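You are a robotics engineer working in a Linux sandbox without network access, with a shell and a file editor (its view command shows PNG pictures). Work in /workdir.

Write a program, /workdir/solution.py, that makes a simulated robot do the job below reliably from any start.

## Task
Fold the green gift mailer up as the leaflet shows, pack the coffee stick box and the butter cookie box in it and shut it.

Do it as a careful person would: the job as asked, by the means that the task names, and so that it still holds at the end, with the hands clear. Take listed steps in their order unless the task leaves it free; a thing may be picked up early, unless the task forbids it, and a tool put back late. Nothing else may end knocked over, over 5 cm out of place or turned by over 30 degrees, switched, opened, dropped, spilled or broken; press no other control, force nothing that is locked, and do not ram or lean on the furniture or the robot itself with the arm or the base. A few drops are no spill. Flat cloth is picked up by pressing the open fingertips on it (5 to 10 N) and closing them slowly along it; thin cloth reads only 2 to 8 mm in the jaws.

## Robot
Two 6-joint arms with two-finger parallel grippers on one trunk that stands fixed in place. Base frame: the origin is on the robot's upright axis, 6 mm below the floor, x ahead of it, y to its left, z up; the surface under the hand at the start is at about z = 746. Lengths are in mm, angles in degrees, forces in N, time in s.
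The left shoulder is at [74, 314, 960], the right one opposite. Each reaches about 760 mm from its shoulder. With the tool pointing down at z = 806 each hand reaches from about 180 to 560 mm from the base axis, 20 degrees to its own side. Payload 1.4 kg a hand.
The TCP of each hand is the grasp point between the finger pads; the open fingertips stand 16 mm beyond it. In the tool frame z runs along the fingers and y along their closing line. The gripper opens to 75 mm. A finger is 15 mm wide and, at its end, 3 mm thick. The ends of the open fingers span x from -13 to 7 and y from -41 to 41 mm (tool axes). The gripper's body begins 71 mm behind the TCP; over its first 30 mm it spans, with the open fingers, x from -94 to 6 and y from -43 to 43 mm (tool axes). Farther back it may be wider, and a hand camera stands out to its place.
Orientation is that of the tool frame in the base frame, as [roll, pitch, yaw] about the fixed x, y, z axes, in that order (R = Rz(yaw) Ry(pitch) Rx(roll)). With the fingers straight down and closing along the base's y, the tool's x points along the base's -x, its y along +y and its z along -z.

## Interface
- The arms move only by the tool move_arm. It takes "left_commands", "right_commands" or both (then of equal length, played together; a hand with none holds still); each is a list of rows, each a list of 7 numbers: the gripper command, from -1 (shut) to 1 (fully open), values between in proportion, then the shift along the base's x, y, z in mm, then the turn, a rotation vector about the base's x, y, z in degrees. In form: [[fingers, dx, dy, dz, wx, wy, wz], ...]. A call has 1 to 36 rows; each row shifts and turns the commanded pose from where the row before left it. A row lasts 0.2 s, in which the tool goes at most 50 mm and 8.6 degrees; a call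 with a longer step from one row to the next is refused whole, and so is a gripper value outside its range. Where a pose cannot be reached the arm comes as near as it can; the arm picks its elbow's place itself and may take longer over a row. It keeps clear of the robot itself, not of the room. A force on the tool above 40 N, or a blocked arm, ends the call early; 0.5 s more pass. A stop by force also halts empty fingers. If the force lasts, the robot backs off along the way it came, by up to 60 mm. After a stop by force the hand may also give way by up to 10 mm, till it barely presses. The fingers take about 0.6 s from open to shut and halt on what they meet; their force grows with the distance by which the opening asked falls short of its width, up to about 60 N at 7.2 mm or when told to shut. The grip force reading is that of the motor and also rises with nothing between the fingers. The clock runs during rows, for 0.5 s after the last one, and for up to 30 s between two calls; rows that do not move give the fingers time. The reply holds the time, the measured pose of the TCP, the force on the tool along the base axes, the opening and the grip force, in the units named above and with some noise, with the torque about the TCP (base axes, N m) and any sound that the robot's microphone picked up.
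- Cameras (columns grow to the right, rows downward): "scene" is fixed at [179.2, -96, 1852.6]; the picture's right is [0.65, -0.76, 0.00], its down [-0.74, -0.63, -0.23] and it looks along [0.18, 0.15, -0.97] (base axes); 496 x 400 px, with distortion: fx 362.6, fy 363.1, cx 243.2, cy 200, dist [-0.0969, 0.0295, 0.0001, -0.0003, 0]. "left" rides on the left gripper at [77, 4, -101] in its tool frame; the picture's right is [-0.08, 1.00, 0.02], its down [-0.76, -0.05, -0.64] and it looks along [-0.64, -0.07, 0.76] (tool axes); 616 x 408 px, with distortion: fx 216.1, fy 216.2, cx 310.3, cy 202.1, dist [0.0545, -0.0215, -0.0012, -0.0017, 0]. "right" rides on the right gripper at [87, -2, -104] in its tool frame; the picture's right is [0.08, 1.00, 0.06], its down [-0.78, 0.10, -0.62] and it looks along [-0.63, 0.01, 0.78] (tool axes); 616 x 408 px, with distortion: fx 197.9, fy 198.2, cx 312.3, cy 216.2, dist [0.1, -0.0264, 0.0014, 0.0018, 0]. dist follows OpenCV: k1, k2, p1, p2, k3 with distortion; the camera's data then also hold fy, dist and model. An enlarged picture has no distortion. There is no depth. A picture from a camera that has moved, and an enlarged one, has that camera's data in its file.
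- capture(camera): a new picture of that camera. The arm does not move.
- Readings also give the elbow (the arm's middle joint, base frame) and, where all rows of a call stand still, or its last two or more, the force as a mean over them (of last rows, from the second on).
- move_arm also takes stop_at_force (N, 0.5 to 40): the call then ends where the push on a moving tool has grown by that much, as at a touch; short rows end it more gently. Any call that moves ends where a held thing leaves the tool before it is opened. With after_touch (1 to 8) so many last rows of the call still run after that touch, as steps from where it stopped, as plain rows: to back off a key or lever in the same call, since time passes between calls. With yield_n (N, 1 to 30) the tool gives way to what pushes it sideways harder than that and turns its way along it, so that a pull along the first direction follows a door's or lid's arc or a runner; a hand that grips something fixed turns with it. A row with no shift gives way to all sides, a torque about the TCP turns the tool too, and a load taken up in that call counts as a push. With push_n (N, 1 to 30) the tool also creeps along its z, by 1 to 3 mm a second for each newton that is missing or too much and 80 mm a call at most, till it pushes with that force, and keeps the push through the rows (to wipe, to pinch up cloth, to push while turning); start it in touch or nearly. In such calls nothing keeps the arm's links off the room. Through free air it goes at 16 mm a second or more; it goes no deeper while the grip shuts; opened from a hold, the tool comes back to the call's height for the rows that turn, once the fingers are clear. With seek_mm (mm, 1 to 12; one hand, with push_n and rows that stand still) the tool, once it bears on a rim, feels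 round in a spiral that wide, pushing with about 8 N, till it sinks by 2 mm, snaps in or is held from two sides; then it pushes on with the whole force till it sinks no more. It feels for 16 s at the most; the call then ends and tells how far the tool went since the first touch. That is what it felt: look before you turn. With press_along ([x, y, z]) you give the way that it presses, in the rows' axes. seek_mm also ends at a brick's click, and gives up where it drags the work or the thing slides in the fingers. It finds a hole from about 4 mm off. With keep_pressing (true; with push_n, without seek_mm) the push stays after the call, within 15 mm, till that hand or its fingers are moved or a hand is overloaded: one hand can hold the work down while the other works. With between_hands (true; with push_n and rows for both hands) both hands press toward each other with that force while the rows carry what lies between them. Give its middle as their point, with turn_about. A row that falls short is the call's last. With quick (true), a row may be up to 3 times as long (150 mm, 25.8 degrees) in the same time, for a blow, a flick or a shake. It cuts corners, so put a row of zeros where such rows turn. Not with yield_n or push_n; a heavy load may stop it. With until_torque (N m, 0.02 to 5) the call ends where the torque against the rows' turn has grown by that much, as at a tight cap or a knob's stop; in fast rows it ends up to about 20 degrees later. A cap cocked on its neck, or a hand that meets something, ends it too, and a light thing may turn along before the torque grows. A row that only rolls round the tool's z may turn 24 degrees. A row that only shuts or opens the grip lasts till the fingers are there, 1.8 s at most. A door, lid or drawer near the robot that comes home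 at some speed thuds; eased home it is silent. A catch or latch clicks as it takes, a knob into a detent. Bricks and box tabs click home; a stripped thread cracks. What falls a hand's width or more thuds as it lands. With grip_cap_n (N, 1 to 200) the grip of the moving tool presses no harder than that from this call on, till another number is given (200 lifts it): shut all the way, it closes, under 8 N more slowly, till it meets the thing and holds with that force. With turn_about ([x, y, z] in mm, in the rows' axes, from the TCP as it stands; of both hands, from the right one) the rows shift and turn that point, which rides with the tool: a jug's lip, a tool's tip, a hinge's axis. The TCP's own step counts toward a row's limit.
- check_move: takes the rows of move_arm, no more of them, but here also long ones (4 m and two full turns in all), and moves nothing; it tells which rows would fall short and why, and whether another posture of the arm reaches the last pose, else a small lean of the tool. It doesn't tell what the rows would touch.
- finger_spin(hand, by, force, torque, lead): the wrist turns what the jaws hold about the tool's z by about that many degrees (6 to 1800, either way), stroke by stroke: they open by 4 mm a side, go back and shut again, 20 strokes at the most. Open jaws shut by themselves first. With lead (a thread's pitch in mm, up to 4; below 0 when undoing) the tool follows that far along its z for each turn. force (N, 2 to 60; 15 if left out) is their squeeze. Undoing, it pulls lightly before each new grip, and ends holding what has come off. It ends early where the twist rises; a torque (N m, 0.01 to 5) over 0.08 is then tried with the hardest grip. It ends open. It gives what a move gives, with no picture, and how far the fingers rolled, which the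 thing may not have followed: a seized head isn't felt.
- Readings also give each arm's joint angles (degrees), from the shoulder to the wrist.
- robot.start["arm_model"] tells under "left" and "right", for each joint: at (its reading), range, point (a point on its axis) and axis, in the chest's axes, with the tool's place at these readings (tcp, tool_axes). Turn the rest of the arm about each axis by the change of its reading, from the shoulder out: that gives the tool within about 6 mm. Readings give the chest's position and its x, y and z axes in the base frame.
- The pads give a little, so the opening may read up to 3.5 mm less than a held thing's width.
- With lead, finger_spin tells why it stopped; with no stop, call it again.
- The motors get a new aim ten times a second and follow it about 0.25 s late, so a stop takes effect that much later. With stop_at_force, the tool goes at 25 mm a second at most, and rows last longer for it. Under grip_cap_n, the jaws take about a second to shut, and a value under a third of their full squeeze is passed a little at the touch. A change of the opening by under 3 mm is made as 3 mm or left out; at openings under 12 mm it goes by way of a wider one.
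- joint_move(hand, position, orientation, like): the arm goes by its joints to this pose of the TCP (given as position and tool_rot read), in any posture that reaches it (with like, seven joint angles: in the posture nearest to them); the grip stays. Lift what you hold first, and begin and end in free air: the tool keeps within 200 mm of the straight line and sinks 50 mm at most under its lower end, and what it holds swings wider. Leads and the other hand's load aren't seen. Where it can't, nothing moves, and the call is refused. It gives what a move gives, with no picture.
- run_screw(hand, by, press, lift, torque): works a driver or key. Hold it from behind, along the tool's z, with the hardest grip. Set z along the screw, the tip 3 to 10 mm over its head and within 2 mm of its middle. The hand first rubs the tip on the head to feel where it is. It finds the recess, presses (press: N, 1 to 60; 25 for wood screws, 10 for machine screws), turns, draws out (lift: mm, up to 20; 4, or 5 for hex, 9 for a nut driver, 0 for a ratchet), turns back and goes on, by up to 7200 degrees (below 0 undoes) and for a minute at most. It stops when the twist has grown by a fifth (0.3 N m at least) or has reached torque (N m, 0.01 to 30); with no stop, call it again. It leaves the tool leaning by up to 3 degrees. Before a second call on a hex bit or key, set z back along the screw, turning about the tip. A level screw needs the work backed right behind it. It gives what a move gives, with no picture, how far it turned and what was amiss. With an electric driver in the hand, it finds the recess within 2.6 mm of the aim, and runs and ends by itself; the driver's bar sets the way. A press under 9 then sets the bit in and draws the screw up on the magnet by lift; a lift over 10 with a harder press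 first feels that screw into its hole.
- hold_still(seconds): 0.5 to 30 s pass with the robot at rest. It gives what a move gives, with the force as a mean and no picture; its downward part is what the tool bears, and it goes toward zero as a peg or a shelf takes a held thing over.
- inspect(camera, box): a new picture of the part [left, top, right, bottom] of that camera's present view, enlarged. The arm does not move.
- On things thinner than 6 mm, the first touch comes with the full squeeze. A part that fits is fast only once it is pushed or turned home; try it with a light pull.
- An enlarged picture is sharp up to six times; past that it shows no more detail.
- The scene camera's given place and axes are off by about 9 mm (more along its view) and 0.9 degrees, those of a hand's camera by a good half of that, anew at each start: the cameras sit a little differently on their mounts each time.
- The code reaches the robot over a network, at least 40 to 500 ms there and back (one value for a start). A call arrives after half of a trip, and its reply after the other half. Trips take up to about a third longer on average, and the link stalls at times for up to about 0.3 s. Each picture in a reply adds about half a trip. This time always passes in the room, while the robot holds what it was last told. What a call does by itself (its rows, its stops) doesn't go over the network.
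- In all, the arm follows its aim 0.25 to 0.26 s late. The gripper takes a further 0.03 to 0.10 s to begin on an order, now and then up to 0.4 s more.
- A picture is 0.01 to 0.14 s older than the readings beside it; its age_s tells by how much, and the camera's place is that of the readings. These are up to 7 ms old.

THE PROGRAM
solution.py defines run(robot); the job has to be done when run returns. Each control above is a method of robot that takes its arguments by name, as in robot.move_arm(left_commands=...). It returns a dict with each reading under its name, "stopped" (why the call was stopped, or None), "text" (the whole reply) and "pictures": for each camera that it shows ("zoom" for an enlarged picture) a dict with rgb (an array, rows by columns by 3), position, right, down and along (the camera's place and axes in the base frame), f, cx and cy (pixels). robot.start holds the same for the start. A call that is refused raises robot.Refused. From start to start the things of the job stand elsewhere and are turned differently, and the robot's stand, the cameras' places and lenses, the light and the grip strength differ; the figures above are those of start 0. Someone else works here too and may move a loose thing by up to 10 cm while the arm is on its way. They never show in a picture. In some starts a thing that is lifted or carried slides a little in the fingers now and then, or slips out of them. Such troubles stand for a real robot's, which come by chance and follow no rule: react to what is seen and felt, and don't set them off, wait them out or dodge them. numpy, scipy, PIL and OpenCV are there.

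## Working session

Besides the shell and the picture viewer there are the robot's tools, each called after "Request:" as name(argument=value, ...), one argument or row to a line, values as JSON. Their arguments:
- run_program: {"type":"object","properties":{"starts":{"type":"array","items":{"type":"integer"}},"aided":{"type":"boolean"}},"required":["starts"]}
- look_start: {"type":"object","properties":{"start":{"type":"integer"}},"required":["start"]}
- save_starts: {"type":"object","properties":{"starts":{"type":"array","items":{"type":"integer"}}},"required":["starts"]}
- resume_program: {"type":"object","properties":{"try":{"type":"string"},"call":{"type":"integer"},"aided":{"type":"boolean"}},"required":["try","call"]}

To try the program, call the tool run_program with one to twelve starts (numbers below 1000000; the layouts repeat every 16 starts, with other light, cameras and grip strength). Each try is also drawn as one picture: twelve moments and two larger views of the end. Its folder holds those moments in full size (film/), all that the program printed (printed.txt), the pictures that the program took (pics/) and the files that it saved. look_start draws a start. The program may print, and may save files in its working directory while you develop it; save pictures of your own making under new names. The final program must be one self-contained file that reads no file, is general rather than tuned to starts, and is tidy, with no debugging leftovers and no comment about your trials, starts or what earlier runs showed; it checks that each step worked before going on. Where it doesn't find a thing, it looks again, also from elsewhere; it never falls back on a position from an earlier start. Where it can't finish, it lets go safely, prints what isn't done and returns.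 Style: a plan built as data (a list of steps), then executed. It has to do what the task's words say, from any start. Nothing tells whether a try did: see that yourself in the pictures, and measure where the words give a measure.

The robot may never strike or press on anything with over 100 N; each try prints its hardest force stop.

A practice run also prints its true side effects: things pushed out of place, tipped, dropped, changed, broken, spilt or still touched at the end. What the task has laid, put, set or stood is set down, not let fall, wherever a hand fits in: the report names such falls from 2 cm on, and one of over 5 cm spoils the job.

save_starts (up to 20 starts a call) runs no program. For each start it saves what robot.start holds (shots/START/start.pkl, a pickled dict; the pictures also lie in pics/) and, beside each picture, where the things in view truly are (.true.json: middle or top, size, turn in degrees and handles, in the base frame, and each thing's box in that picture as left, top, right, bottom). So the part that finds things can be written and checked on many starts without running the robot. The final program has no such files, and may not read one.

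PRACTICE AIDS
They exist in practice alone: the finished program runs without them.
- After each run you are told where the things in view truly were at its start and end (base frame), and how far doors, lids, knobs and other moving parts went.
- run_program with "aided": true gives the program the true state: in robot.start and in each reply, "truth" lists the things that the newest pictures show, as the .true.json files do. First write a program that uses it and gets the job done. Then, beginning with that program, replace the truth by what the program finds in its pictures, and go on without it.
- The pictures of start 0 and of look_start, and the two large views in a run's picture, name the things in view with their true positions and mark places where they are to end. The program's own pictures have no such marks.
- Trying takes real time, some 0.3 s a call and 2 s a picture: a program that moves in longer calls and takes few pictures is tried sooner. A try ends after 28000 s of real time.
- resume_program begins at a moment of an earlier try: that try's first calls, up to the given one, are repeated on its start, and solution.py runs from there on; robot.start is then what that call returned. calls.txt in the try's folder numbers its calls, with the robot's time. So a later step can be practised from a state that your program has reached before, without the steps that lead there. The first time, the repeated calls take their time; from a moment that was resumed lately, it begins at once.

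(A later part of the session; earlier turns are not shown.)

View /workdir/pics/m.png

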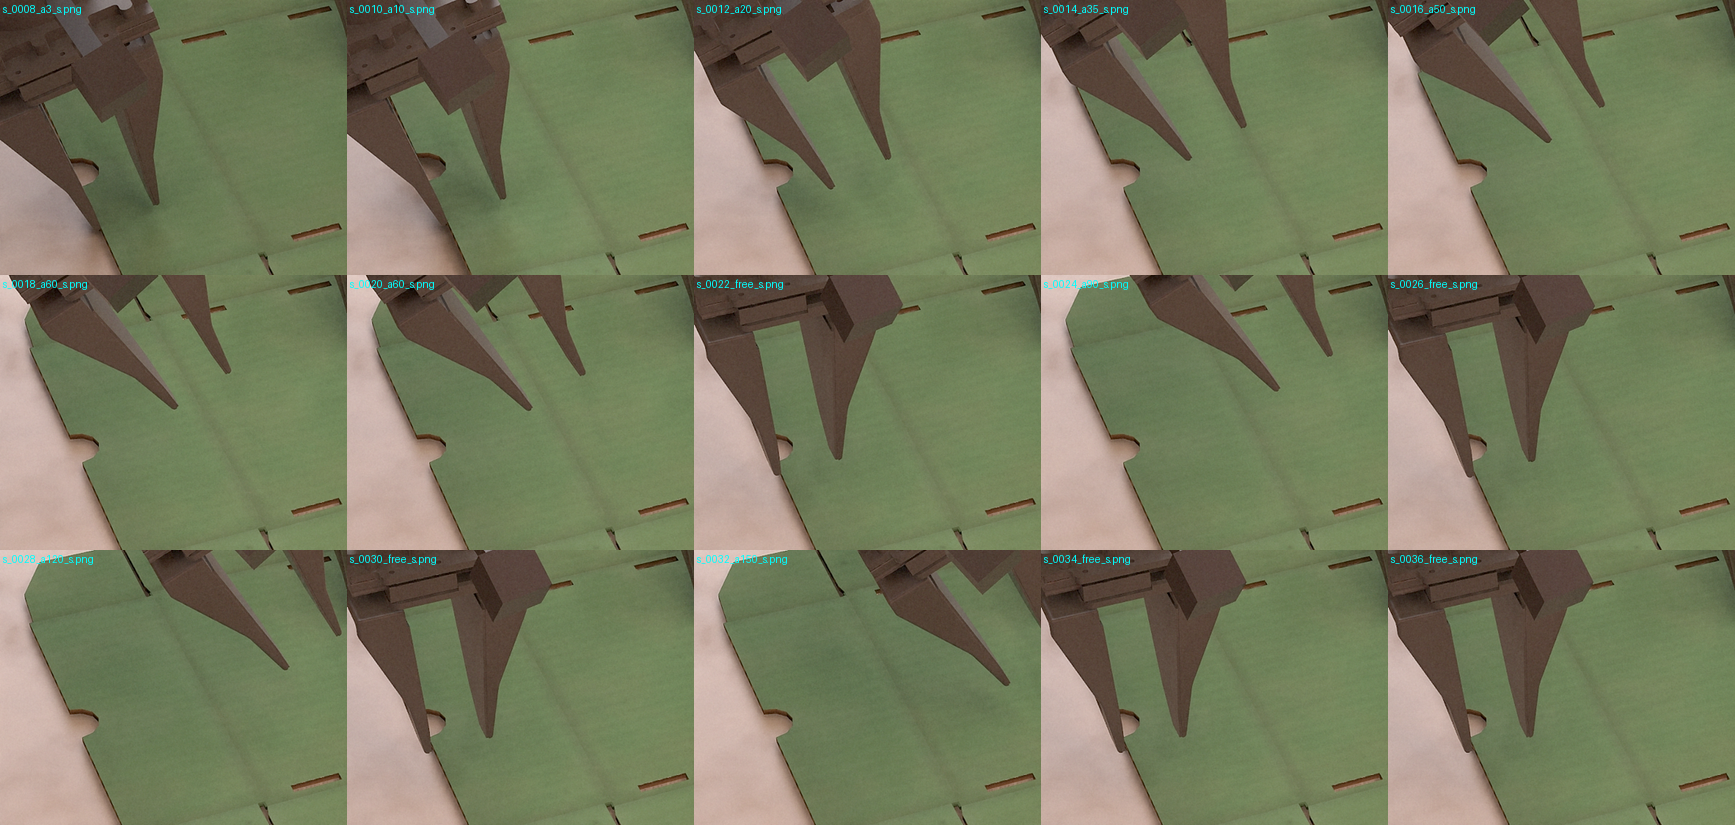

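```bash
cd /workdir && cat dev/base.py && cat dev/vision.py
```

```text
import math
import numpy as np
import cv2
from scipy.spatial.transform import Rotation as Rot

SIDES = ("left", "right")
X, Y, Z = np.eye(3)


def vec(*v):
    return np.array(v, float)


def sin(degrees):
    return math.sin(math.radians(degrees))


def cos(degrees):
    return math.cos(math.radians(degrees))


def unit(v):
    v = np.asarray(v, float)
    return v / np.linalg.norm(v)


def cross(a, b):
    return np.array([a[1] * b[2] - a[2] * b[1], a[2] * b[0] - a[0] * b[2], a[0] * b[1] - a[1] * b[0]])


def turn(v):
    """Rotation matrix of a rotation vector in degrees."""
    return cv2.Rodrigues(np.radians(np.asarray(v, float)))[0]


def turn_of(R):
    """Rotation vector, in degrees, of a rotation matrix."""
    return np.degrees(Rot.from_matrix(R).as_rotvec())


def pose(R=None, p=(0, 0, 0)):
    T = np.eye(4)
    if R is not None:
        T[:3, :3] = R
    T[:3, 3] = p
    return T


def inv(T):
    return pose(T[:3, :3].T, -T[:3, :3].T @ T[:3, 3])


def apply(T, points):
    return np.asarray(points, float) @ T[:3, :3].T + T[:3, 3]


def about(point, axis, degrees):
    """The motion that turns about an axis through a point."""
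    R = turn(np.asarray(axis, float) * degrees)
    return pose(R, np.asarray(point, float) - R @ np.asarray(point, float))


def axes(z, x):
    """Tool axes with the fingers along z and the camera's side toward x."""
    z = unit(z)
    x = unit(np.asarray(x, float) - z * np.dot(x, z))
    return np.column_stack([x, cross(z, x), z])


class Chain:
    """Forward and inverse kinematics of one arm."""
    USED = [0, 1, 3, 4, 5, 6]

    def __init__(self, start, side):
        model = start["arm_model"][side]
        self.chest = pose(np.array(start["chest axes"], float).T, start["chest position"])
        self.at = np.array(model["at"])[self.USED]
        self.low, self.high = (np.array(model["range"])[self.USED] + (1, -1)).T
        self.point = np.array(model["point"])[self.USED]
        self.axis = np.array([unit(model["axis"][i]) for i in self.USED])
        self.tool = pose(Rot.from_matrix(np.array(model["tool_axes"]).T).as_matrix(), model["tcp"])

    def forward(self, q):
        """The tool's pose, and a point on each joint's axis and its direction."""
        T, points, directions = self.chest, [], []
        for point, axis, change in zip(self.point, self.axis, q - self.at):
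            points.append(T[:3, :3] @ point + T[:3, 3])
            directions.append(T[:3, :3] @ axis)
            T = T @ about(point, axis, change)
        return T @ self.tool, np.array(points), np.array(directions)

    def jacobian(self, q):
        """The tool's pose and its change (mm, degrees) for a degree of each joint."""
        T, points, directions = self.forward(q)
        return T, np.vstack([np.radians(np.cross(directions, T[:3, 3] - points)).T, directions.T])

    def solve(self, goal, q):
        """Joint angles near q for a pose, and by how much they miss it."""
        weight = vec(1, 1, 1, 3, 3, 3)
        for _ in range(40):
            T, J = self.jacobian(q)
            miss = np.r_[goal[:3, 3] - T[:3, 3], turn_of(goal[:3, :3] @ T[:3, :3].T)] * weight
            if np.linalg.norm(miss) < 0.05:
                break
            J = J * weight[:, None]
            step = np.linalg.solve(J.T @ J + 0.02 * np.eye(6), J.T @ miss)
            moved = np.clip(q + step * min(1, 25 / np.abs(step).max()), self.low, self.high)
            if np.abs(moved - q).max() < 1e-3:
                break
            q = moved
        return q, np.linalg.norm(miss)


# ---------------------------------------------------------------- the mailer's shape
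# The mailer's frame lies in the middle plane of its floor: x toward the lid, y to the left, z up.

HALF = 1.5


class Panel:
    """A stiff piece of the blank: its outline, which of its edges are cut, and its crease."""

    def __init__(self, parent, pivot, axis, outline, creases, more_edges=()):
        self.parent, self.pivot, self.axis = parent, vec(*pivot, 0), vec(*axis, 0)
        self.outline = np.array([(x, y, 0) for x, y in outline], float)
        ends = np.roll(self.outline, -1, 0)
        sense = np.sign(np.cross(self.outline, ends)[:, 2].sum())
        self.outward = np.array([sense * unit(cross(b - a, Z)) for a, b in zip(self.outline, ends)])
        self.limit = (self.outward * self.outline).sum(1)
        points, normals, cut = [], [], []
        for i, (a, b) in enumerate(zip(self.outline, ends)):
            count = int(np.linalg.norm(b - a) / 5)
            points += [a + (b - a) * (k + 0.5) / count for k in range(count)]
            normals += [self.outward[i]] * count
            cut += [i not in creases] * count
        self.points, self.normals, self.cut = np.array(points), np.array(normals), np.array(cut)


def make_panels():
    def both(half):
        return half + [(x, -y) for x, y in reversed(half)]

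    panels = {
        "floor": Panel(None, (0, 0), (1, 0), both([(-54, 88), (54, 88)]), (0, 1, 2, 3)),
        "front": Panel("floor", (-54, 0), (0, 1), both([(-116.6, 85.2), (-54, 85.2)]), (0, 1, 2)),
        "back": Panel("floor", (54, 0), (0, -1), both([(54, 85.2), (117, 85.2)]), (0, 1, 2, 3)),
        "lid": Panel("back", (117, 0), (0, -1), both([(117, 76.5), (221.4, 76.5)]), (0, 1, 2, 3)),
        "tuck": Panel("lid", (221.4, 0), (0, -1), both([(221.4, 72.2), (254, 72.2), (263, 70.4), (270.5, 65.5),
                                                       (275.5, 58), (277.3, 49.5)]), (11,)),
    }
    for side, s in zip(SIDES, (1, -1)):
        def add(name, parent, crease, outline, creases):
            panels[f"{side} {name}"] = Panel(parent, (0, s * crease), (s, 0), [(x, s * y) for x, y in outline], creases)

        ear = [(56.8, 85), (56.8, 130.5), (60.5, 134.3), (99, 134.3), (113, 110), (115, 85)]
        add("front ear", "front", 85, [(-x, y) for x, y in ear], (5,))
        add("back ear", "back", 85, ear, (5,))
        add("outer", "floor", 88, [(-55, 88), (-55, 151.2), (55, 151.2), (55, 88)], (1, 3))
        add("top", f"{side} outer", 151.2, [(-51.2, 151.2), (-51, 158.1), (51, 158.1), (51.2, 151.2)], (1, 3))
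        add("inner", f"{side} top", 158.1, [(-51, 158.1), (-48, 218.2), (48, 218.2), (51, 158.1)], (3,))
        add("wing", "lid", 76.5, [(118.6, 76.5), (120.5, 86), (124.3, 95), (129.5, 103.3), (136.3, 111), (147, 120.5),
                                  (163, 130.3), (195, 130.3), (214.2, 76.5)], (8,))
    return panels


PANELS = make_panels()
CREASES = [name for name in PANELS if name != "floor"]


def frames(place, angles):
    """For each panel, the pose that takes its points from the flat blank to where they are now."""
    found = {"floor": place}
    for name in CREASES:
        panel = PANELS[name]
        found[name] = found[panel.parent] @ about(panel.pivot, panel.axis, angles.get(name, 0.0))
    return found


def ancestors(name):
    return [] if name == "floor" else [name] + ancestors(PANELS[name].parent)


def hidden(eye, points, owner, placed):
    """Which points lie behind a panel other than their own."""
    covered = np.zeros(len(points), bool)
    for k, (name, panel) in enumerate(PANELS.items()):
        back = inv(placed[name])
        e, p = apply(back, eye), apply(back, points)
        crossing = (p[:, 2] * np.sign(e[2]) < -0.5) & (owner != k)
        hit = e + (p - e) * (e[2] / np.where(crossing, e[2] - p[:, 2], 1))[:, None]
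        covered |= crossing & (hit @ panel.outward.T < panel.limit + 2).all(1)
    return covered


def hand_pieces(opening):
    """The hand as convex pieces, each given by its corners in the tool frame."""
    def block(xs, ys, zs):
        return np.array([(x, y, z) for x in xs for y in ys for z in zs], float)

    pieces = [block((-93, 7), (-40, 40), (-86, -62)), block((-72, -15), (-29, 29), (-180, -86))]
    for s in (1, -1):
        def level(z, x, thickness):
            return block((x, 7), (s * opening / 2, s * (opening / 2 + thickness)), (z,))

        pieces.append(np.vstack([level(16, -5.5, 2.4), level(-10, -28, 7)]))
        pieces.append(np.vstack([level(-10, -28, 7), level(-45, -65, 20), level(-52, -65, 23)]))
        pieces.append(np.vstack([level(-45, -65, 20), level(-53, -92, 23), level(-66, -92, 23)]))
    return pieces


# ---------------------------------------------------------------- seeing

class View:
    """A picture with its lens; `place` is the camera's pose (x right, y down, z along its view)."""

    def __init__(self, picture):
        self.rgb = np.ascontiguousarray(picture["rgb"], np.uint8)
        self.smooth = cv2.GaussianBlur(self.rgb.astype(np.float32), (0, 0), 0.7)
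        self.f = vec(picture["f"], picture.get("fy", picture["f"]))
        self.centre = vec(picture["cx"], picture["cy"]) - PIXEL_MIDDLE
        self.dist = np.array(picture.get("dist", np.zeros(5)), float)
        R = np.column_stack([picture["right"], picture["down"], picture["along"]])
        self.given = pose(Rot.from_matrix(R).as_matrix(), picture["position"])
        self.place = self.given
        self.blocked = np.zeros(self.rgb.shape[:2], np.uint8)

    def lens(self, q):
        """Pixels of points in the camera's frame; those outside its view come out far off the picture."""
        xy = q[..., :2] / np.maximum(q[..., 2:], 1.0)
        x, y = xy[..., 0], xy[..., 1]
        r2 = np.minimum(x * x + y * y, self.widest())
        k1, k2, p1, p2, k3 = self.dist
        radial = 1 + r2 * (k1 + r2 * (k2 + r2 * k3))
        bent = np.stack([x * radial + 2 * p1 * x * y + p2 * (r2 + 2 * x * x),
                         y * radial + p1 * (r2 + 2 * y * y) + 2 * p2 * x * y], -1)
        return np.where((x * x + y * y < 25)[..., None], bent, np.clip(xy, -50, 50)) * self.f + self.centre

    def widest(self):
        return 1.15 * float(np.sum((np.maximum(self.centre, self.rgb.shape[1::-1] - self.centre) / self.f) ** 2))

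    def project(self, points):
        return self.lens(apply(inv(self.place), points))

    def rays(self, pixels):
        """Directions, in the camera's frame, toward these pixels."""
        K = np.array([[self.f[0], 0, self.centre[0]], [0, self.f[1], self.centre[1]], [0, 0, 1]])
        xy = cv2.undistortPoints(np.array(pixels, float).reshape(-1, 1, 2), K, self.dist).reshape(-1, 2)
        return np.column_stack([xy, np.ones(len(xy))])

    def inside(self, pixels, margin=2):
        return ((pixels >= margin) & (pixels <= vec(*self.rgb.shape[1::-1]) - 1 - margin)).all(-1)

    def block(self, pieces, margin):
        """Marks what these convex pieces cover as not to be looked at."""
        mask = np.zeros_like(self.blocked)
        for piece in pieces:
            q = apply(inv(self.place), piece)
            if (q[:, 2] > 10).sum() > 2:
                cv2.fillConvexPoly(mask, cv2.convexHull(np.round(self.lens(q[q[:, 2] > 10])).astype(np.int32)), 1)
        self.blocked |= cv2.dilate(mask, cv2.getStructuringElement(cv2.MORPH_ELLIPSE, (2 * margin + 1,) * 2))


PIXEL_MIDDLE = 0.5


def sample(image, pixels, how=cv2.INTER_LINEAR):
    pixels = np.asarray(pixels, np.float32)
    return cv2.remap(image, pixels[..., 0], pixels[..., 1], how, borderMode=cv2.BORDER_REPLICATE)


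def greenness(rgb):
    r, g, b = (rgb[..., k] + 6.0 for k in range(3))
    return np.log(g) - 0.62 * np.log(r) - 0.38 * np.log(b)


GREEN = 0.2


def edge_matches(view, placed, reach):
    """Pairs the model's visible cut edges with edges of green card in the picture, up to `reach` pixels away.

    Gives the points, their panels, the change of the pixel along the edge's normal for a shift of each point,
    and how far along that normal the picture's edge lies (nan where there is none)."""
    eye = view.place[:3, 3]
    points, outward, faces, owner = [], [], [], []
    for k, (name, panel) in enumerate(PANELS.items()):
        T = placed[name]
        points.append(apply(T, panel.points[panel.cut]))
        outward.append(panel.normals[panel.cut] @ T[:3, :3].T)
        faces.append(np.tile(T[:3, 2] * np.sign(T[:3, 2] @ (eye - T[:3, 3])), (panel.cut.sum(), 1)))
        owner += [k] * panel.cut.sum()
    points, outward, faces, owner = np.vstack(points), np.vstack(outward), np.vstack(faces), np.array(owner)
    toward = (eye - points) / np.linalg.norm(eye - points, axis=1)[:, None]
    near = points + HALF * faces
    rim = np.where(((outward * toward).sum(1) > 0)[:, None], points - HALF * faces, near)
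    pixels = view.project(rim)
    keep = view.inside(pixels, 4) & ((faces * toward).sum(1) > 0.15) & ~hidden(eye, near, owner, placed)
    rim, near, outward, faces, owner, pixels = (a[keep] for a in (rim, near, outward, faces, owner, pixels))
    if not len(rim):
        return rim, owner, rim, np.zeros(0)
    slope = np.stack([view.project(rim + 0.1 * e) - pixels for e in (X, Y, Z)], -1) / 0.1
    along = np.einsum("nij,nj->ni", slope, np.cross(outward, faces))
    normal = np.column_stack([along[:, 1], -along[:, 0]]) / np.linalg.norm(along, axis=1)[:, None]
    normal *= np.sign(np.einsum("ni,nij,nj->n", normal, slope, outward))[:, None]
    thickness = np.clip(np.round(((pixels - view.project(near)) * normal).sum(1)), 0, 10).astype(int)
    steps = np.arange(-reach - 16, reach + 6)
    lines = pixels[:, None] + steps[None, :, None] * normal[:, None]
    colours = sample(view.smooth, lines)
    free = (sample(view.blocked, lines, cv2.INTER_NEAREST) == 0) & view.inside(lines)
    green = greenness(colours)
    strength = np.zeros(green.shape)
    strength[:, 1:-1] = np.linalg.norm(colours[:, 2:] - colours[:, :-2], axis=2)
    at = np.arange(16, len(steps) - 5)
    rows = np.arange(len(rim))[:, None]
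    within = np.minimum(green[rows, at - 3 - thickness[:, None]], green[rows, at - 5 - thickness[:, None]])
    beyond = np.maximum(green[:, at + 3], green[:, at + 5])
    good = ((within > GREEN) & (beyond < GREEN) & free[:, at - 3] & free[:, at + 3] & (strength[:, at] > 12)
            & (strength[:, at] >= strength[:, at - 1]) & (strength[:, at] > strength[:, at + 1]))
    score = good * strength[:, at] * np.exp(-0.5 * (steps[at] / (0.6 * reach)) ** 2)
    best, rows = at[score.argmax(1)], rows[:, 0]
    a, b, c = (strength[rows, best + k] for k in (-1, 0, 1))
    offset = steps[best] + 0.5 * (a - c) / np.minimum(a - 2 * b + c, -1e-6)
    return rim, owner, np.einsum("ni,nij->nj", normal, slope), np.where(score.max(1) > 0, offset, np.nan)


def nudged(T, twist):
    """A pose shifted (mm) and turned about its own origin (degrees), along the base's axes."""
    return pose(turn(twist[3:]) @ T[:3, :3], T[:3, 3] + twist[:3])


def twist_between(a, b):
    return np.r_[b[:3, 3] - a[:3, 3], turn_of(b[:3, :3] @ a[:3, :3].T)]


def twist_rows(points, origin, gradient):
    return np.hstack([gradient, np.radians(np.cross(points - origin, gradient))])


def fit_camera(view, placed, spread, reaches=(30, 20, 12, 8, 5, 3, 3)):
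    """Moves the camera till the model's edges lie on the picture's. Gives the share that fit, and the certainty."""
    prior, firm = view.place, np.diag(1 / np.asarray(spread, float) ** 2)
    for reach in reaches:
        points, _, gradient, offset = edge_matches(view, placed, reach)
        found = np.isfinite(offset)
        J, r = -twist_rows(points[found], view.place[:3, 3], gradient[found]), offset[found]
        step = np.zeros(6)
        for _ in range(4):
            w = 1 / (1 + ((r - J @ step) / (0.25 * reach)) ** 2) ** 2
            certainty = (J.T * w) @ J
            step = np.linalg.solve(certainty + firm, (J.T * w) @ r + firm @ twist_between(view.place, prior))
        view.place = nudged(view.place, step)
    return (np.abs(r - J @ step) < 1).sum() / max(len(offset), 30), certainty
```

```bash
cd /workdir && cat dev/arms.py && cat dev/calib.py
```

```text
# ---------------------------------------------------------------- the arms

TIP = vec(0, 0, 16)
WIDE = 75.0
EASY = vec(0, 30, 100, 45, 90, 0)


class Trouble(Exception):
    """A step did not work."""


def carried(R, offset):
    """Turns a twist in the axes R, about a point `offset` short of the tool, into the tool's own twist."""
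    A = np.zeros((6, 6))
    A[:3, :3] = A[3:, 3:] = R
    A[:3, 3:] = np.radians(np.cross(R.T, offset)).T
    return A


def between(a, b, share):
    """The pose part way from a to b, with the fingertips on a straight line."""
    R = turn(turn_of(b[:3, :3] @ a[:3, :3].T) * share) @ a[:3, :3]
    return pose(R, (1 - share) * apply(a, TIP) + share * apply(b, TIP) - R @ TIP)


def rows_needed(a, b, speed, spin=7.0):
    far = max(np.linalg.norm(b[:3, 3] - a[:3, 3]), np.linalg.norm(apply(b, TIP) - apply(a, TIP)))
    return max(1, math.ceil(far / speed - 1e-6), math.ceil(np.linalg.norm(twist_between(a, b)[3:]) / spin - 1e-6))


class Station:
    """Where a hand is to be: its pose, its opening (None keeps it) and the force with which a point of it pushes."""

    def __init__(self, T, gap=None, force=(0, 0, 0), point=TIP):
        self.T, self.gap = T, gap
        self.push = np.r_[force, cross(T[:3, :3] @ np.asarray(point, float), force)]

    def toward(self, goal, share):
        gap = self.gap if goal.gap is None else self.gap + (goal.gap - self.gap) * share
        station = Station(between(self.T, goal.T, share), gap)
        station.push = self.push + (goal.push - self.push) * share
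        return station

    def rows_to(self, goal, speed):
        """The rows that it takes to the goal. The soft joints need some 6 mm of command for each newton."""
        return max(rows_needed(self.T, goal.T, speed), math.ceil(abs(self.toward(goal, 1).gap - self.gap) / 25),
                   math.ceil(np.linalg.norm((goal.push - self.push)[:3] * vec(6, 6, 2.5)) / max(speed, 8) - 1e-6))


class Arm:
    """One arm. Its readings are corrected by a linear model of its errors, which is learnt from pictures."""
    SPREAD = np.r_[[2.0] * 6, [1.5] * 3, [0.7] * 3, [12.0] * 3, [1.5] * 3, 0.15, 0.15, 0.6, 1.2, [0.8] * 6]
    STIFFNESS = vec(80, 80, 80, 10, 10, 10) * 1000

    def __init__(self, start, side):
        self.side, self.chain = side, Chain(start, side)
        self.forget()
        self.update(start)
        self.eye = inv(self.reading) @ View(start["pictures"][side]).given
        self.sent, self.station, self.trim = self.reading, Station(self.reading, WIDE), np.zeros(6)

    @property
    def aim(self):
        return self.station.T

    def forget(self):
        self.certainty, self.evidence = np.diag(self.SPREAD ** -2), np.zeros(len(self.SPREAD))
        self.errors = np.zeros(len(self.SPREAD))

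    def update(self, reply):
        def get(name):
            return reply[f"{self.side}_{name}"]

        self.reading = pose(Rot.from_euler("xyz", get("tool_rot"), degrees=True).as_matrix(), get("position"))
        self.q = np.array(get("joint angles"))[Chain.USED]
        self.opening, self.force = get("opening"), np.array(get("contact_force"))

    def terms(self, q):
        """How the tool's pose changes with each error: joint zeros, hand, mount, sag and joint scales."""
        T, J = self.chain.jacobian(q)
        _, points, directions = self.chain.forward(q)
        weights = [((points[1] + points[2]) / 2, 12, 1), ((points[2] + points[3]) / 2, 9, 2), (points[3], 4, 2),
                   (apply(T, (-44, 0, -170)), 7, 4), (apply(T, (-40, 0, -90)), 7, 5)]
        load = [sum(directions[j] @ cross(p - points[j], -Z) * w for p, w, last in weights if last >= j) / 1000
                for j in range(6)]
        return np.hstack([J, carried(T[:3, :3], np.zeros(3)), carried(np.eye(3), T[:3, 3] - vec(400, 0, 750)),
                          (J * load)[:, 1:5], J * (q - EASY) / 100])

    def learn(self, seen, certainty, q, reading):
        """Takes in that the camera was seen at a pose, when the arm read as given."""
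        tool = seen @ inv(self.eye)
        A = carried(np.eye(3), tool[:3, 3] - seen[:3, 3])
        doubt = 0.15 * A @ np.linalg.inv(certainty + 1e-4 * np.eye(6)) @ A.T + np.diag([0.16] * 3 + [0.01] * 3)
        terms = self.terms(q)
        weighted = terms.T @ np.linalg.inv(doubt)
        self.certainty = self.certainty + weighted @ terms
        self.evidence = self.evidence + weighted @ twist_between(reading, tool)
        self.errors = np.linalg.solve(self.certainty, self.evidence)

    @property
    def tool(self):
        return nudged(self.reading, self.terms(self.q) @ self.errors)

    def order_for(self, station, q):
        """The pose to command so that the tool stands and pushes as the station says, and its joint angles."""
        q, _ = self.chain.solve(station.T, q)
        q, _ = self.chain.solve(nudged(station.T, -self.terms(q) @ self.errors), q)
        _, J = self.chain.jacobian(q)
        torque = np.degrees(J[:3]).T @ station.push[:3] + J[3:].T @ station.push[3:]
        bent = q + self.trim + np.degrees(torque / self.STIFFNESS)
        return self.chain.forward(np.clip(bent, self.chain.low, self.chain.high))[0], q

    def miss(self, aim):
        return self.chain.solve(aim, EASY)[1]

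    def pieces(self):
        """The arm and hand as convex pieces in the base frame."""
        _, points, _ = self.chain.forward(self.q)
        ball = np.array([unit((x, y, z)) for x in (-1, 0, 1) for y in (-1, 0, 1) for z in (-1, 0, 1) if x or y or z])
        tool = self.tool
        bend = points[2] + 60 * unit(cross(points[3] - points[2], cross(Z, points[3] - points[0])))
        links = [(points[0], points[1], 55), (points[1], points[2], 48), (points[2], bend, 48), (bend, points[3], 45),
                 (points[3], points[4], 42)]
        return ([np.vstack([a + r * ball, b + r * ball]) for a, b, r in links]
                + [apply(tool, piece) for piece in hand_pieces(self.opening)])


class Body:
    """Both arms and the cameras."""

    def __init__(self, robot):
        self.robot = robot
        self.arms = {side: Arm(robot.start, side) for side in SIDES}
        self.scene = View(robot.start["pictures"]["scene"])
        self.sounds = []

    def play(self, paths, **options):
        """Plays, for each hand named, a list of stations, one for each row."""
        count = max(len(path) for path in paths.values())
        for first in range(0, count, 36):
            call = {}
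            for side, path in paths.items():
                arm, rows = self.arms[side], []
                q = arm.q
                for k in range(first, min(first + 36, count)):
                    arm.station = path[min(k, len(path) - 1)]
                    order, q = arm.order_for(arm.station, q)
                    step = twist_between(arm.sent, order)
                    step /= max(1, np.linalg.norm(step[:3]) / 49, np.linalg.norm(step[3:]) / 8.4)
                    arm.sent = nudged(arm.sent, step)
                    rows.append([float(np.clip(2 * arm.station.gap / WIDE - 1, -1, 1)), *step.tolist()])
                call[f"{side}_commands"] = rows
            reply = self.robot.move_arm(**call, **options)
            self.take(reply)
            short = [key for key in reply if "out of reach" in key]
            if reply["stopped"] or short:
                for side in paths:
                    arm = self.arms[side]
                    arm.sent, arm.station, arm.trim = arm.reading, Station(arm.tool, arm.station.gap), np.zeros(6)
                raise Trouble(f"a move ended early: {reply['stopped'] or short[0]}")

    def take(self, reply):
        self.reply = reply
        for arm in self.arms.values():
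            arm.update(reply)

    def move(self, speed=20.0, squeeze=None, **ways):
        """Takes the hands named through their stations together, at up to `speed` mm a row."""
        paths = {side: [self.arms[side].station] for side in ways}
        for k in range(max(len(way) for way in ways.values())):
            goals = {side: way[min(k, len(way) - 1)] for side, way in ways.items()}
            count = max(paths[side][-1].rows_to(goal, speed) for side, goal in goals.items())
            for side, goal in goals.items():
                last = paths[side][-1]
                paths[side] += [last.toward(goal, i / count) for i in range(1, count + 1)]
        self.play({side: path[1:] for side, path in paths.items()}, **({"grip_cap_n": squeeze} if squeeze else {}))

    def settle(self, *sides, within=0.8, tries=3):
        """Trims the commands of hands in free air till they stand where they are aimed."""
        for _ in range(tries):
            sides = [side for side in sides
                     if np.abs(apply(self.arms[side].tool, TIP) - apply(self.arms[side].aim, TIP)).max() > within]
            if not sides:
                return
            for side in sides:
                arm = self.arms[side]
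                J = arm.chain.jacobian(arm.q)[1] * vec(1, 1, 1, 0.7, 0.7, 0.7)[:, None]
                off = twist_between(arm.tool, arm.aim) * vec(1, 1, 1, 0.7, 0.7, 0.7)
                step = np.linalg.solve(J.T @ J + 0.1 * np.eye(6), J.T @ off)
                arm.trim = np.clip(arm.trim + 0.85 * step, -2.5, 2.5)
            self.move(**{side: [self.arms[side].station] for side in sides})

    def hand_view(self, side):
        arm = self.arms[side]
        view = View(self.robot.capture(camera=side)["pictures"][side])
        view.place = arm.tool @ arm.eye
        view.block([apply(arm.tool, piece) for piece in hand_pieces(arm.opening)], 4)
        view.block(self.arms[other(side)].pieces(), 5)
        return view

    def scene_view(self, points=None):
        """A picture from the scene camera, enlarged to show just these points if any are given."""
        if points is None:
            view = View(self.robot.capture(camera="scene")["pictures"]["scene"])
        else:
            pixels, size = self.scene.project(points), vec(*self.scene.rgb.shape[1::-1])
            low = np.clip(pixels.min(0), 0, size - 30)
            box = [*low.tolist(), *np.clip(pixels.max(0), low + 30, size).tolist()]
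            view = View(self.robot.inspect(camera="scene", box=[round(v) for v in box])["pictures"]["zoom"])
        view.place = self.scene.place
        for arm in self.arms.values():
            view.block(arm.pieces(), 4)
        return view


def other(side):
    return SIDES[side == "left"]


def sign(side):
    return 1 if side == "left" else -1


def tip_at(point, z=-Z, x=-X, tip=TIP):
    """The tool's pose with its fingers along z, its camera toward x and the given point of the hand at `point`."""
    R = axes(z, x)
    return pose(R, np.asarray(point, float) - R @ np.asarray(tip, float))


# ---------------------------------------------------------------- finding the blank and calibrating on it

TABLE_GUESS = 744.0


def from_above(view, image, height, low, high, cell):
    """An image of the view laid onto a level plane (rows along x, columns along y), and where that is valid."""
    x, y = np.meshgrid(np.arange(low[0], high[0], cell), np.arange(low[1], high[1], cell), indexing="ij")
    pixels = view.project(np.stack([x, y, np.full(x.shape, height)], -1))
    return sample(image, pixels), view.inside(pixels) & (sample(view.blocked, pixels, cv2.INTER_NEAREST) == 0)


def search_blank(view, height):
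    """The pose at which the flat blank best covers the green in a picture, and how well (1 at best)."""
    cell, low, radius = 5.0, vec(-100, -800), 62
    colours, valid = from_above(view, view.smooth, height, low, (1100, 800), cell)
    green = (np.where(greenness(colours) > GREEN, 1, -1) * valid).astype(np.float32)
    best = (-np.inf, None)
    for yaw in range(-180, 180, 3):
        T = pose(turn(Z * yaw)) @ pose(p=(-60, 0, 0))
        shape = np.zeros((2 * radius + 1,) * 2, np.uint8)
        for panel in PANELS.values():
            corners = (apply(T, panel.outline)[:, 1::-1] / cell + radius) * 16
            cv2.fillConvexPoly(shape, np.round(corners).astype(np.int32), 1, shift=4)
        template = 2.0 * shape - cv2.dilate(shape, np.ones((9, 9), np.uint8))
        _, score, _, (column, row) = cv2.minMaxLoc(cv2.matchTemplate(green, template.astype(np.float32), cv2.TM_CCORR))
        if score / np.abs(template).sum() > best[0]:
            best = (score / np.abs(template).sum(), pose(p=(*(low + cell * vec(row + radius, column + radius)), height)) @ T)
    return best[1], best[0]


def find_fingertip(view, tip, root):
    """The pixel of the dark finger's end near `tip`; `root` is a pixel farther up that finger."""
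    length = np.linalg.norm(tip - root)
    ahead = (tip - root) / length
    across = vec(-ahead[1], ahead[0])
    a, b = np.meshgrid(np.arange(-1.2 * length, 0.9 * length, 0.5), np.arange(-length, length, 0.5), indexing="ij")
    light = sample(view.smooth, tip + a[..., None] * ahead + b[..., None] * across)[..., 1]
    dark = light < (np.percentile(light, 3) + np.median(light)) / 2
    count, labels, stats, _ = cv2.connectedComponentsWithStats(dark.astype(np.uint8))
    if count < 2:
        return None
    finger = labels == 1 + stats[1:, cv2.CC_STAT_AREA].argmax()
    end = a[finger].max()
    if end > 0.8 * length or not finger[0].any():
        return None
    return tip + end * ahead + b[finger & (a > end - 0.1 * length)].mean() * across


def seen_tips(opening):
    return np.array([(5.6, s * (opening / 2 + 1.1), 15.6) for s in (1, -1)])


def place_eye(body, side):
    """Finds the hand camera's place on the hand from where it sees the open fingertips. Tells whether it did."""
    arm = body.arms[side]
    tips = seen_tips(arm.opening)
    whole = View(body.robot.start["pictures"][side])
    whole.place = arm.eye
    pixels = whole.project(tips)
    box = [round(v) for v in (*(pixels.min(0) - 28), *(pixels.max(0) + 28))]
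    view = View(body.robot.inspect(camera=side, box=box)["pictures"]["zoom"])
    view.place = arm.eye
    found = [find_fingertip(view, a, b) for a, b in zip(view.project(tips), view.project(tips - 22 * Z))]
    if any(pixel is None for pixel in found):
        return None
    rays = view.rays(found) @ arm.eye[:3, :3].T
    flat = [np.eye(3) - np.outer(unit(ray), unit(ray)) for ray in rays]
    place = np.linalg.solve(sum(flat), sum(F @ tip for F, tip in zip(flat, tips)))
    if np.linalg.norm(flat[0] @ (tips[0] - place)) > 1.2 or np.linalg.norm(place - arm.eye[:3, 3]) > 15:
        return None
    return place


def parked(side):
    return tip_at((250, sign(side) * 480, 930))


def find_blank(body):
    """The flat blank's pose. The scene camera's place is corrected to agree with it."""
    place, score = search_blank(body.scene_view(), TABLE_GUESS)
    view = body.scene_view(apply(place, np.vstack([panel.outline for panel in PANELS.values()])))
    given = view.place
    fit_camera(view, frames(place, {}), [60, 60, 30, 0.01, 0.01, 4])
    place = given @ inv(view.place) @ place
    place = pose(turn(Z * heading(place)), place[:3, 3])
    view.place = given
    share, _ = fit_camera(view, frames(place, {}), [30, 30, 30, 2, 2, 2], (5, 3, 3))
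    body.scene.place = view.place
    say('blank', place[:3, 3], heading(place), score, share)
    return place


def heading(T):
    return math.degrees(math.atan2(T[1, 0], T[0, 0]))


def looking_poses(arm, place, count):
    """Poses over the blank, with the camera toward it, that differ as much as possible in what they tell."""
    rng, poses = np.random.default_rng(1), []
    outline = apply(place, np.vstack([panel.points[panel.cut] for panel in PANELS.values()]))
    for _ in range(1500):
        point = apply(place, (rng.uniform(-110, 130), sign(arm.side) * rng.uniform(-40, 170), rng.uniform(75, 130)))
        R = turn((rng.uniform(-45, 45), rng.uniform(-40, 35), 0)) @ turn(Z * rng.uniform(-150, 150))
        T = tip_at(point, R @ -Z, R @ -X)
        q = apply(inv(T @ arm.eye), outline)
        shown = (np.abs(q[:, 0]) < 1.2 * q[:, 2]) & (q[:, 1] > -0.85 * q[:, 2]) & (q[:, 1] < 0.3 * q[:, 2])
        lowest = apply(T, np.vstack(hand_pieces(WIDE) + [arm.eye[None, :3, 3]]))[:, 2].min() - place[2, 3]
        if shown.mean() > 0.55 and lowest > 45:
            q, miss = arm.chain.solve(T, EASY)
            if miss < 0.5 and (q > arm.chain.low + 8).all() and (q < arm.chain.high - 8).all() and q[2] > 40:
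                poses.append((T, q, arm.terms(q) * vec(2, 2, 2, 8, 8, 8)[:, None]))
        if len(poses) == 70:
            break
    chosen, certainty = [], np.diag(arm.SPREAD ** -2)
    for _ in range(min(count, len(poses))):
        T, q, A = poses.pop(int(np.argmax([np.linalg.slogdet(certainty + A.T @ A)[1] for _, _, A in poses])))
        chosen.append((T, q))
        certainty = certainty + A.T @ A
    route, q = [], arm.q
    while chosen:
        T, q = chosen.pop(int(np.argmin([np.linalg.norm(to - q) for _, to in chosen])))
        route.append(T)
    return route


def swing(body, floor, **goals):
    """Takes hands to poses far off by turning their joints evenly, the fingertips no lower than `floor`."""
    ways = {}
    for side, station in goals.items():
        arm = body.arms[side]
        goal, gap = station.T, arm.station.toward(station, 1).gap
        first, last = arm.chain.solve(arm.aim, arm.q)[0], arm.chain.solve(goal, EASY)[0]
        ways[side] = (arm, first, last, goal, gap)
    count = max(rows_needed(arm.aim, goal, 45) for arm, _, _, goal, _ in ways.values())
    while True:
        paths = {}
        for side, (arm, first, last, goal, gap) in ways.items():
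            poses = [arm.chain.forward(first + (last - first) * k / count)[0] for k in range(1, count)]
            lowest = min(floor, apply(arm.aim, TIP)[2], apply(goal, TIP)[2])
            paths[side] = [arm.aim] + [pose(p=Z * max(0, lowest - apply(T, TIP)[2])) @ T for T in poses] + [goal]
        if count > 90 or all(rows_needed(a, b, 46, 7.8) == 1 for path in paths.values() for a, b in zip(path, path[1:])):
            break
        count += 1 + count // 8
    body.play({side: [Station(T, ways[side][4]) for T in path[1:]] for side, path in paths.items()})


def calibrate(body, side, place):
    """Learns one arm's errors from its camera's pictures of the flat blank."""
    arm, sights, eyes = body.arms[side], [], []
    arm.forget()
    for T in looking_poses(arm, place, 11):
        swing(body, place[2, 3] + 75, **{side: Station(T, WIDE)})
        body.move(**{side: [Station(T)]})
        view = body.hand_view(side)
        before = view.place
        share, certainty = fit_camera(view, frames(place, {}), [15, 15, 15, 4, 4, 4], (40, 30, 30, 20, 12, 8, 5, 3, 3))
        say(side, round(share, 2), twist_between(before @ inv(arm.eye), view.place @ inv(arm.eye)), twist_between(arm.sent, arm.reading))
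        if share > 0.3:
            sights.append((view.place, certainty, arm.q, arm.reading))
            arm.learn(*sights[-1])
        view.place = arm.eye
        around = view.project(seen_tips(arm.opening))[:, None] + [(u, v) for u in (-16, 0, 16) for v in (-18, -10)] 
        beside = view.project(seen_tips(arm.opening))[:, None] + [(-20, 5), (20, 5)]
        light = sample(view.smooth, np.concatenate([around, beside], 1))[..., 1]
        if len(eyes) < 3 and (light.min(1) > np.maximum(0.75 * light.max(1), 55)).all():
            eyes += [eye for eye in [place_eye(body, side)] if eye is not None]
    say('eyes', np.array(eyes) - arm.eye[:3, 3])
    arm.eye[:3, 3] = np.median(eyes, 0)
    arm.forget()
    for sight in sights:
        arm.learn(*sight)
    swing(body, place[2, 3] + 75, **{side: Station(parked(side), WIDE)})
```

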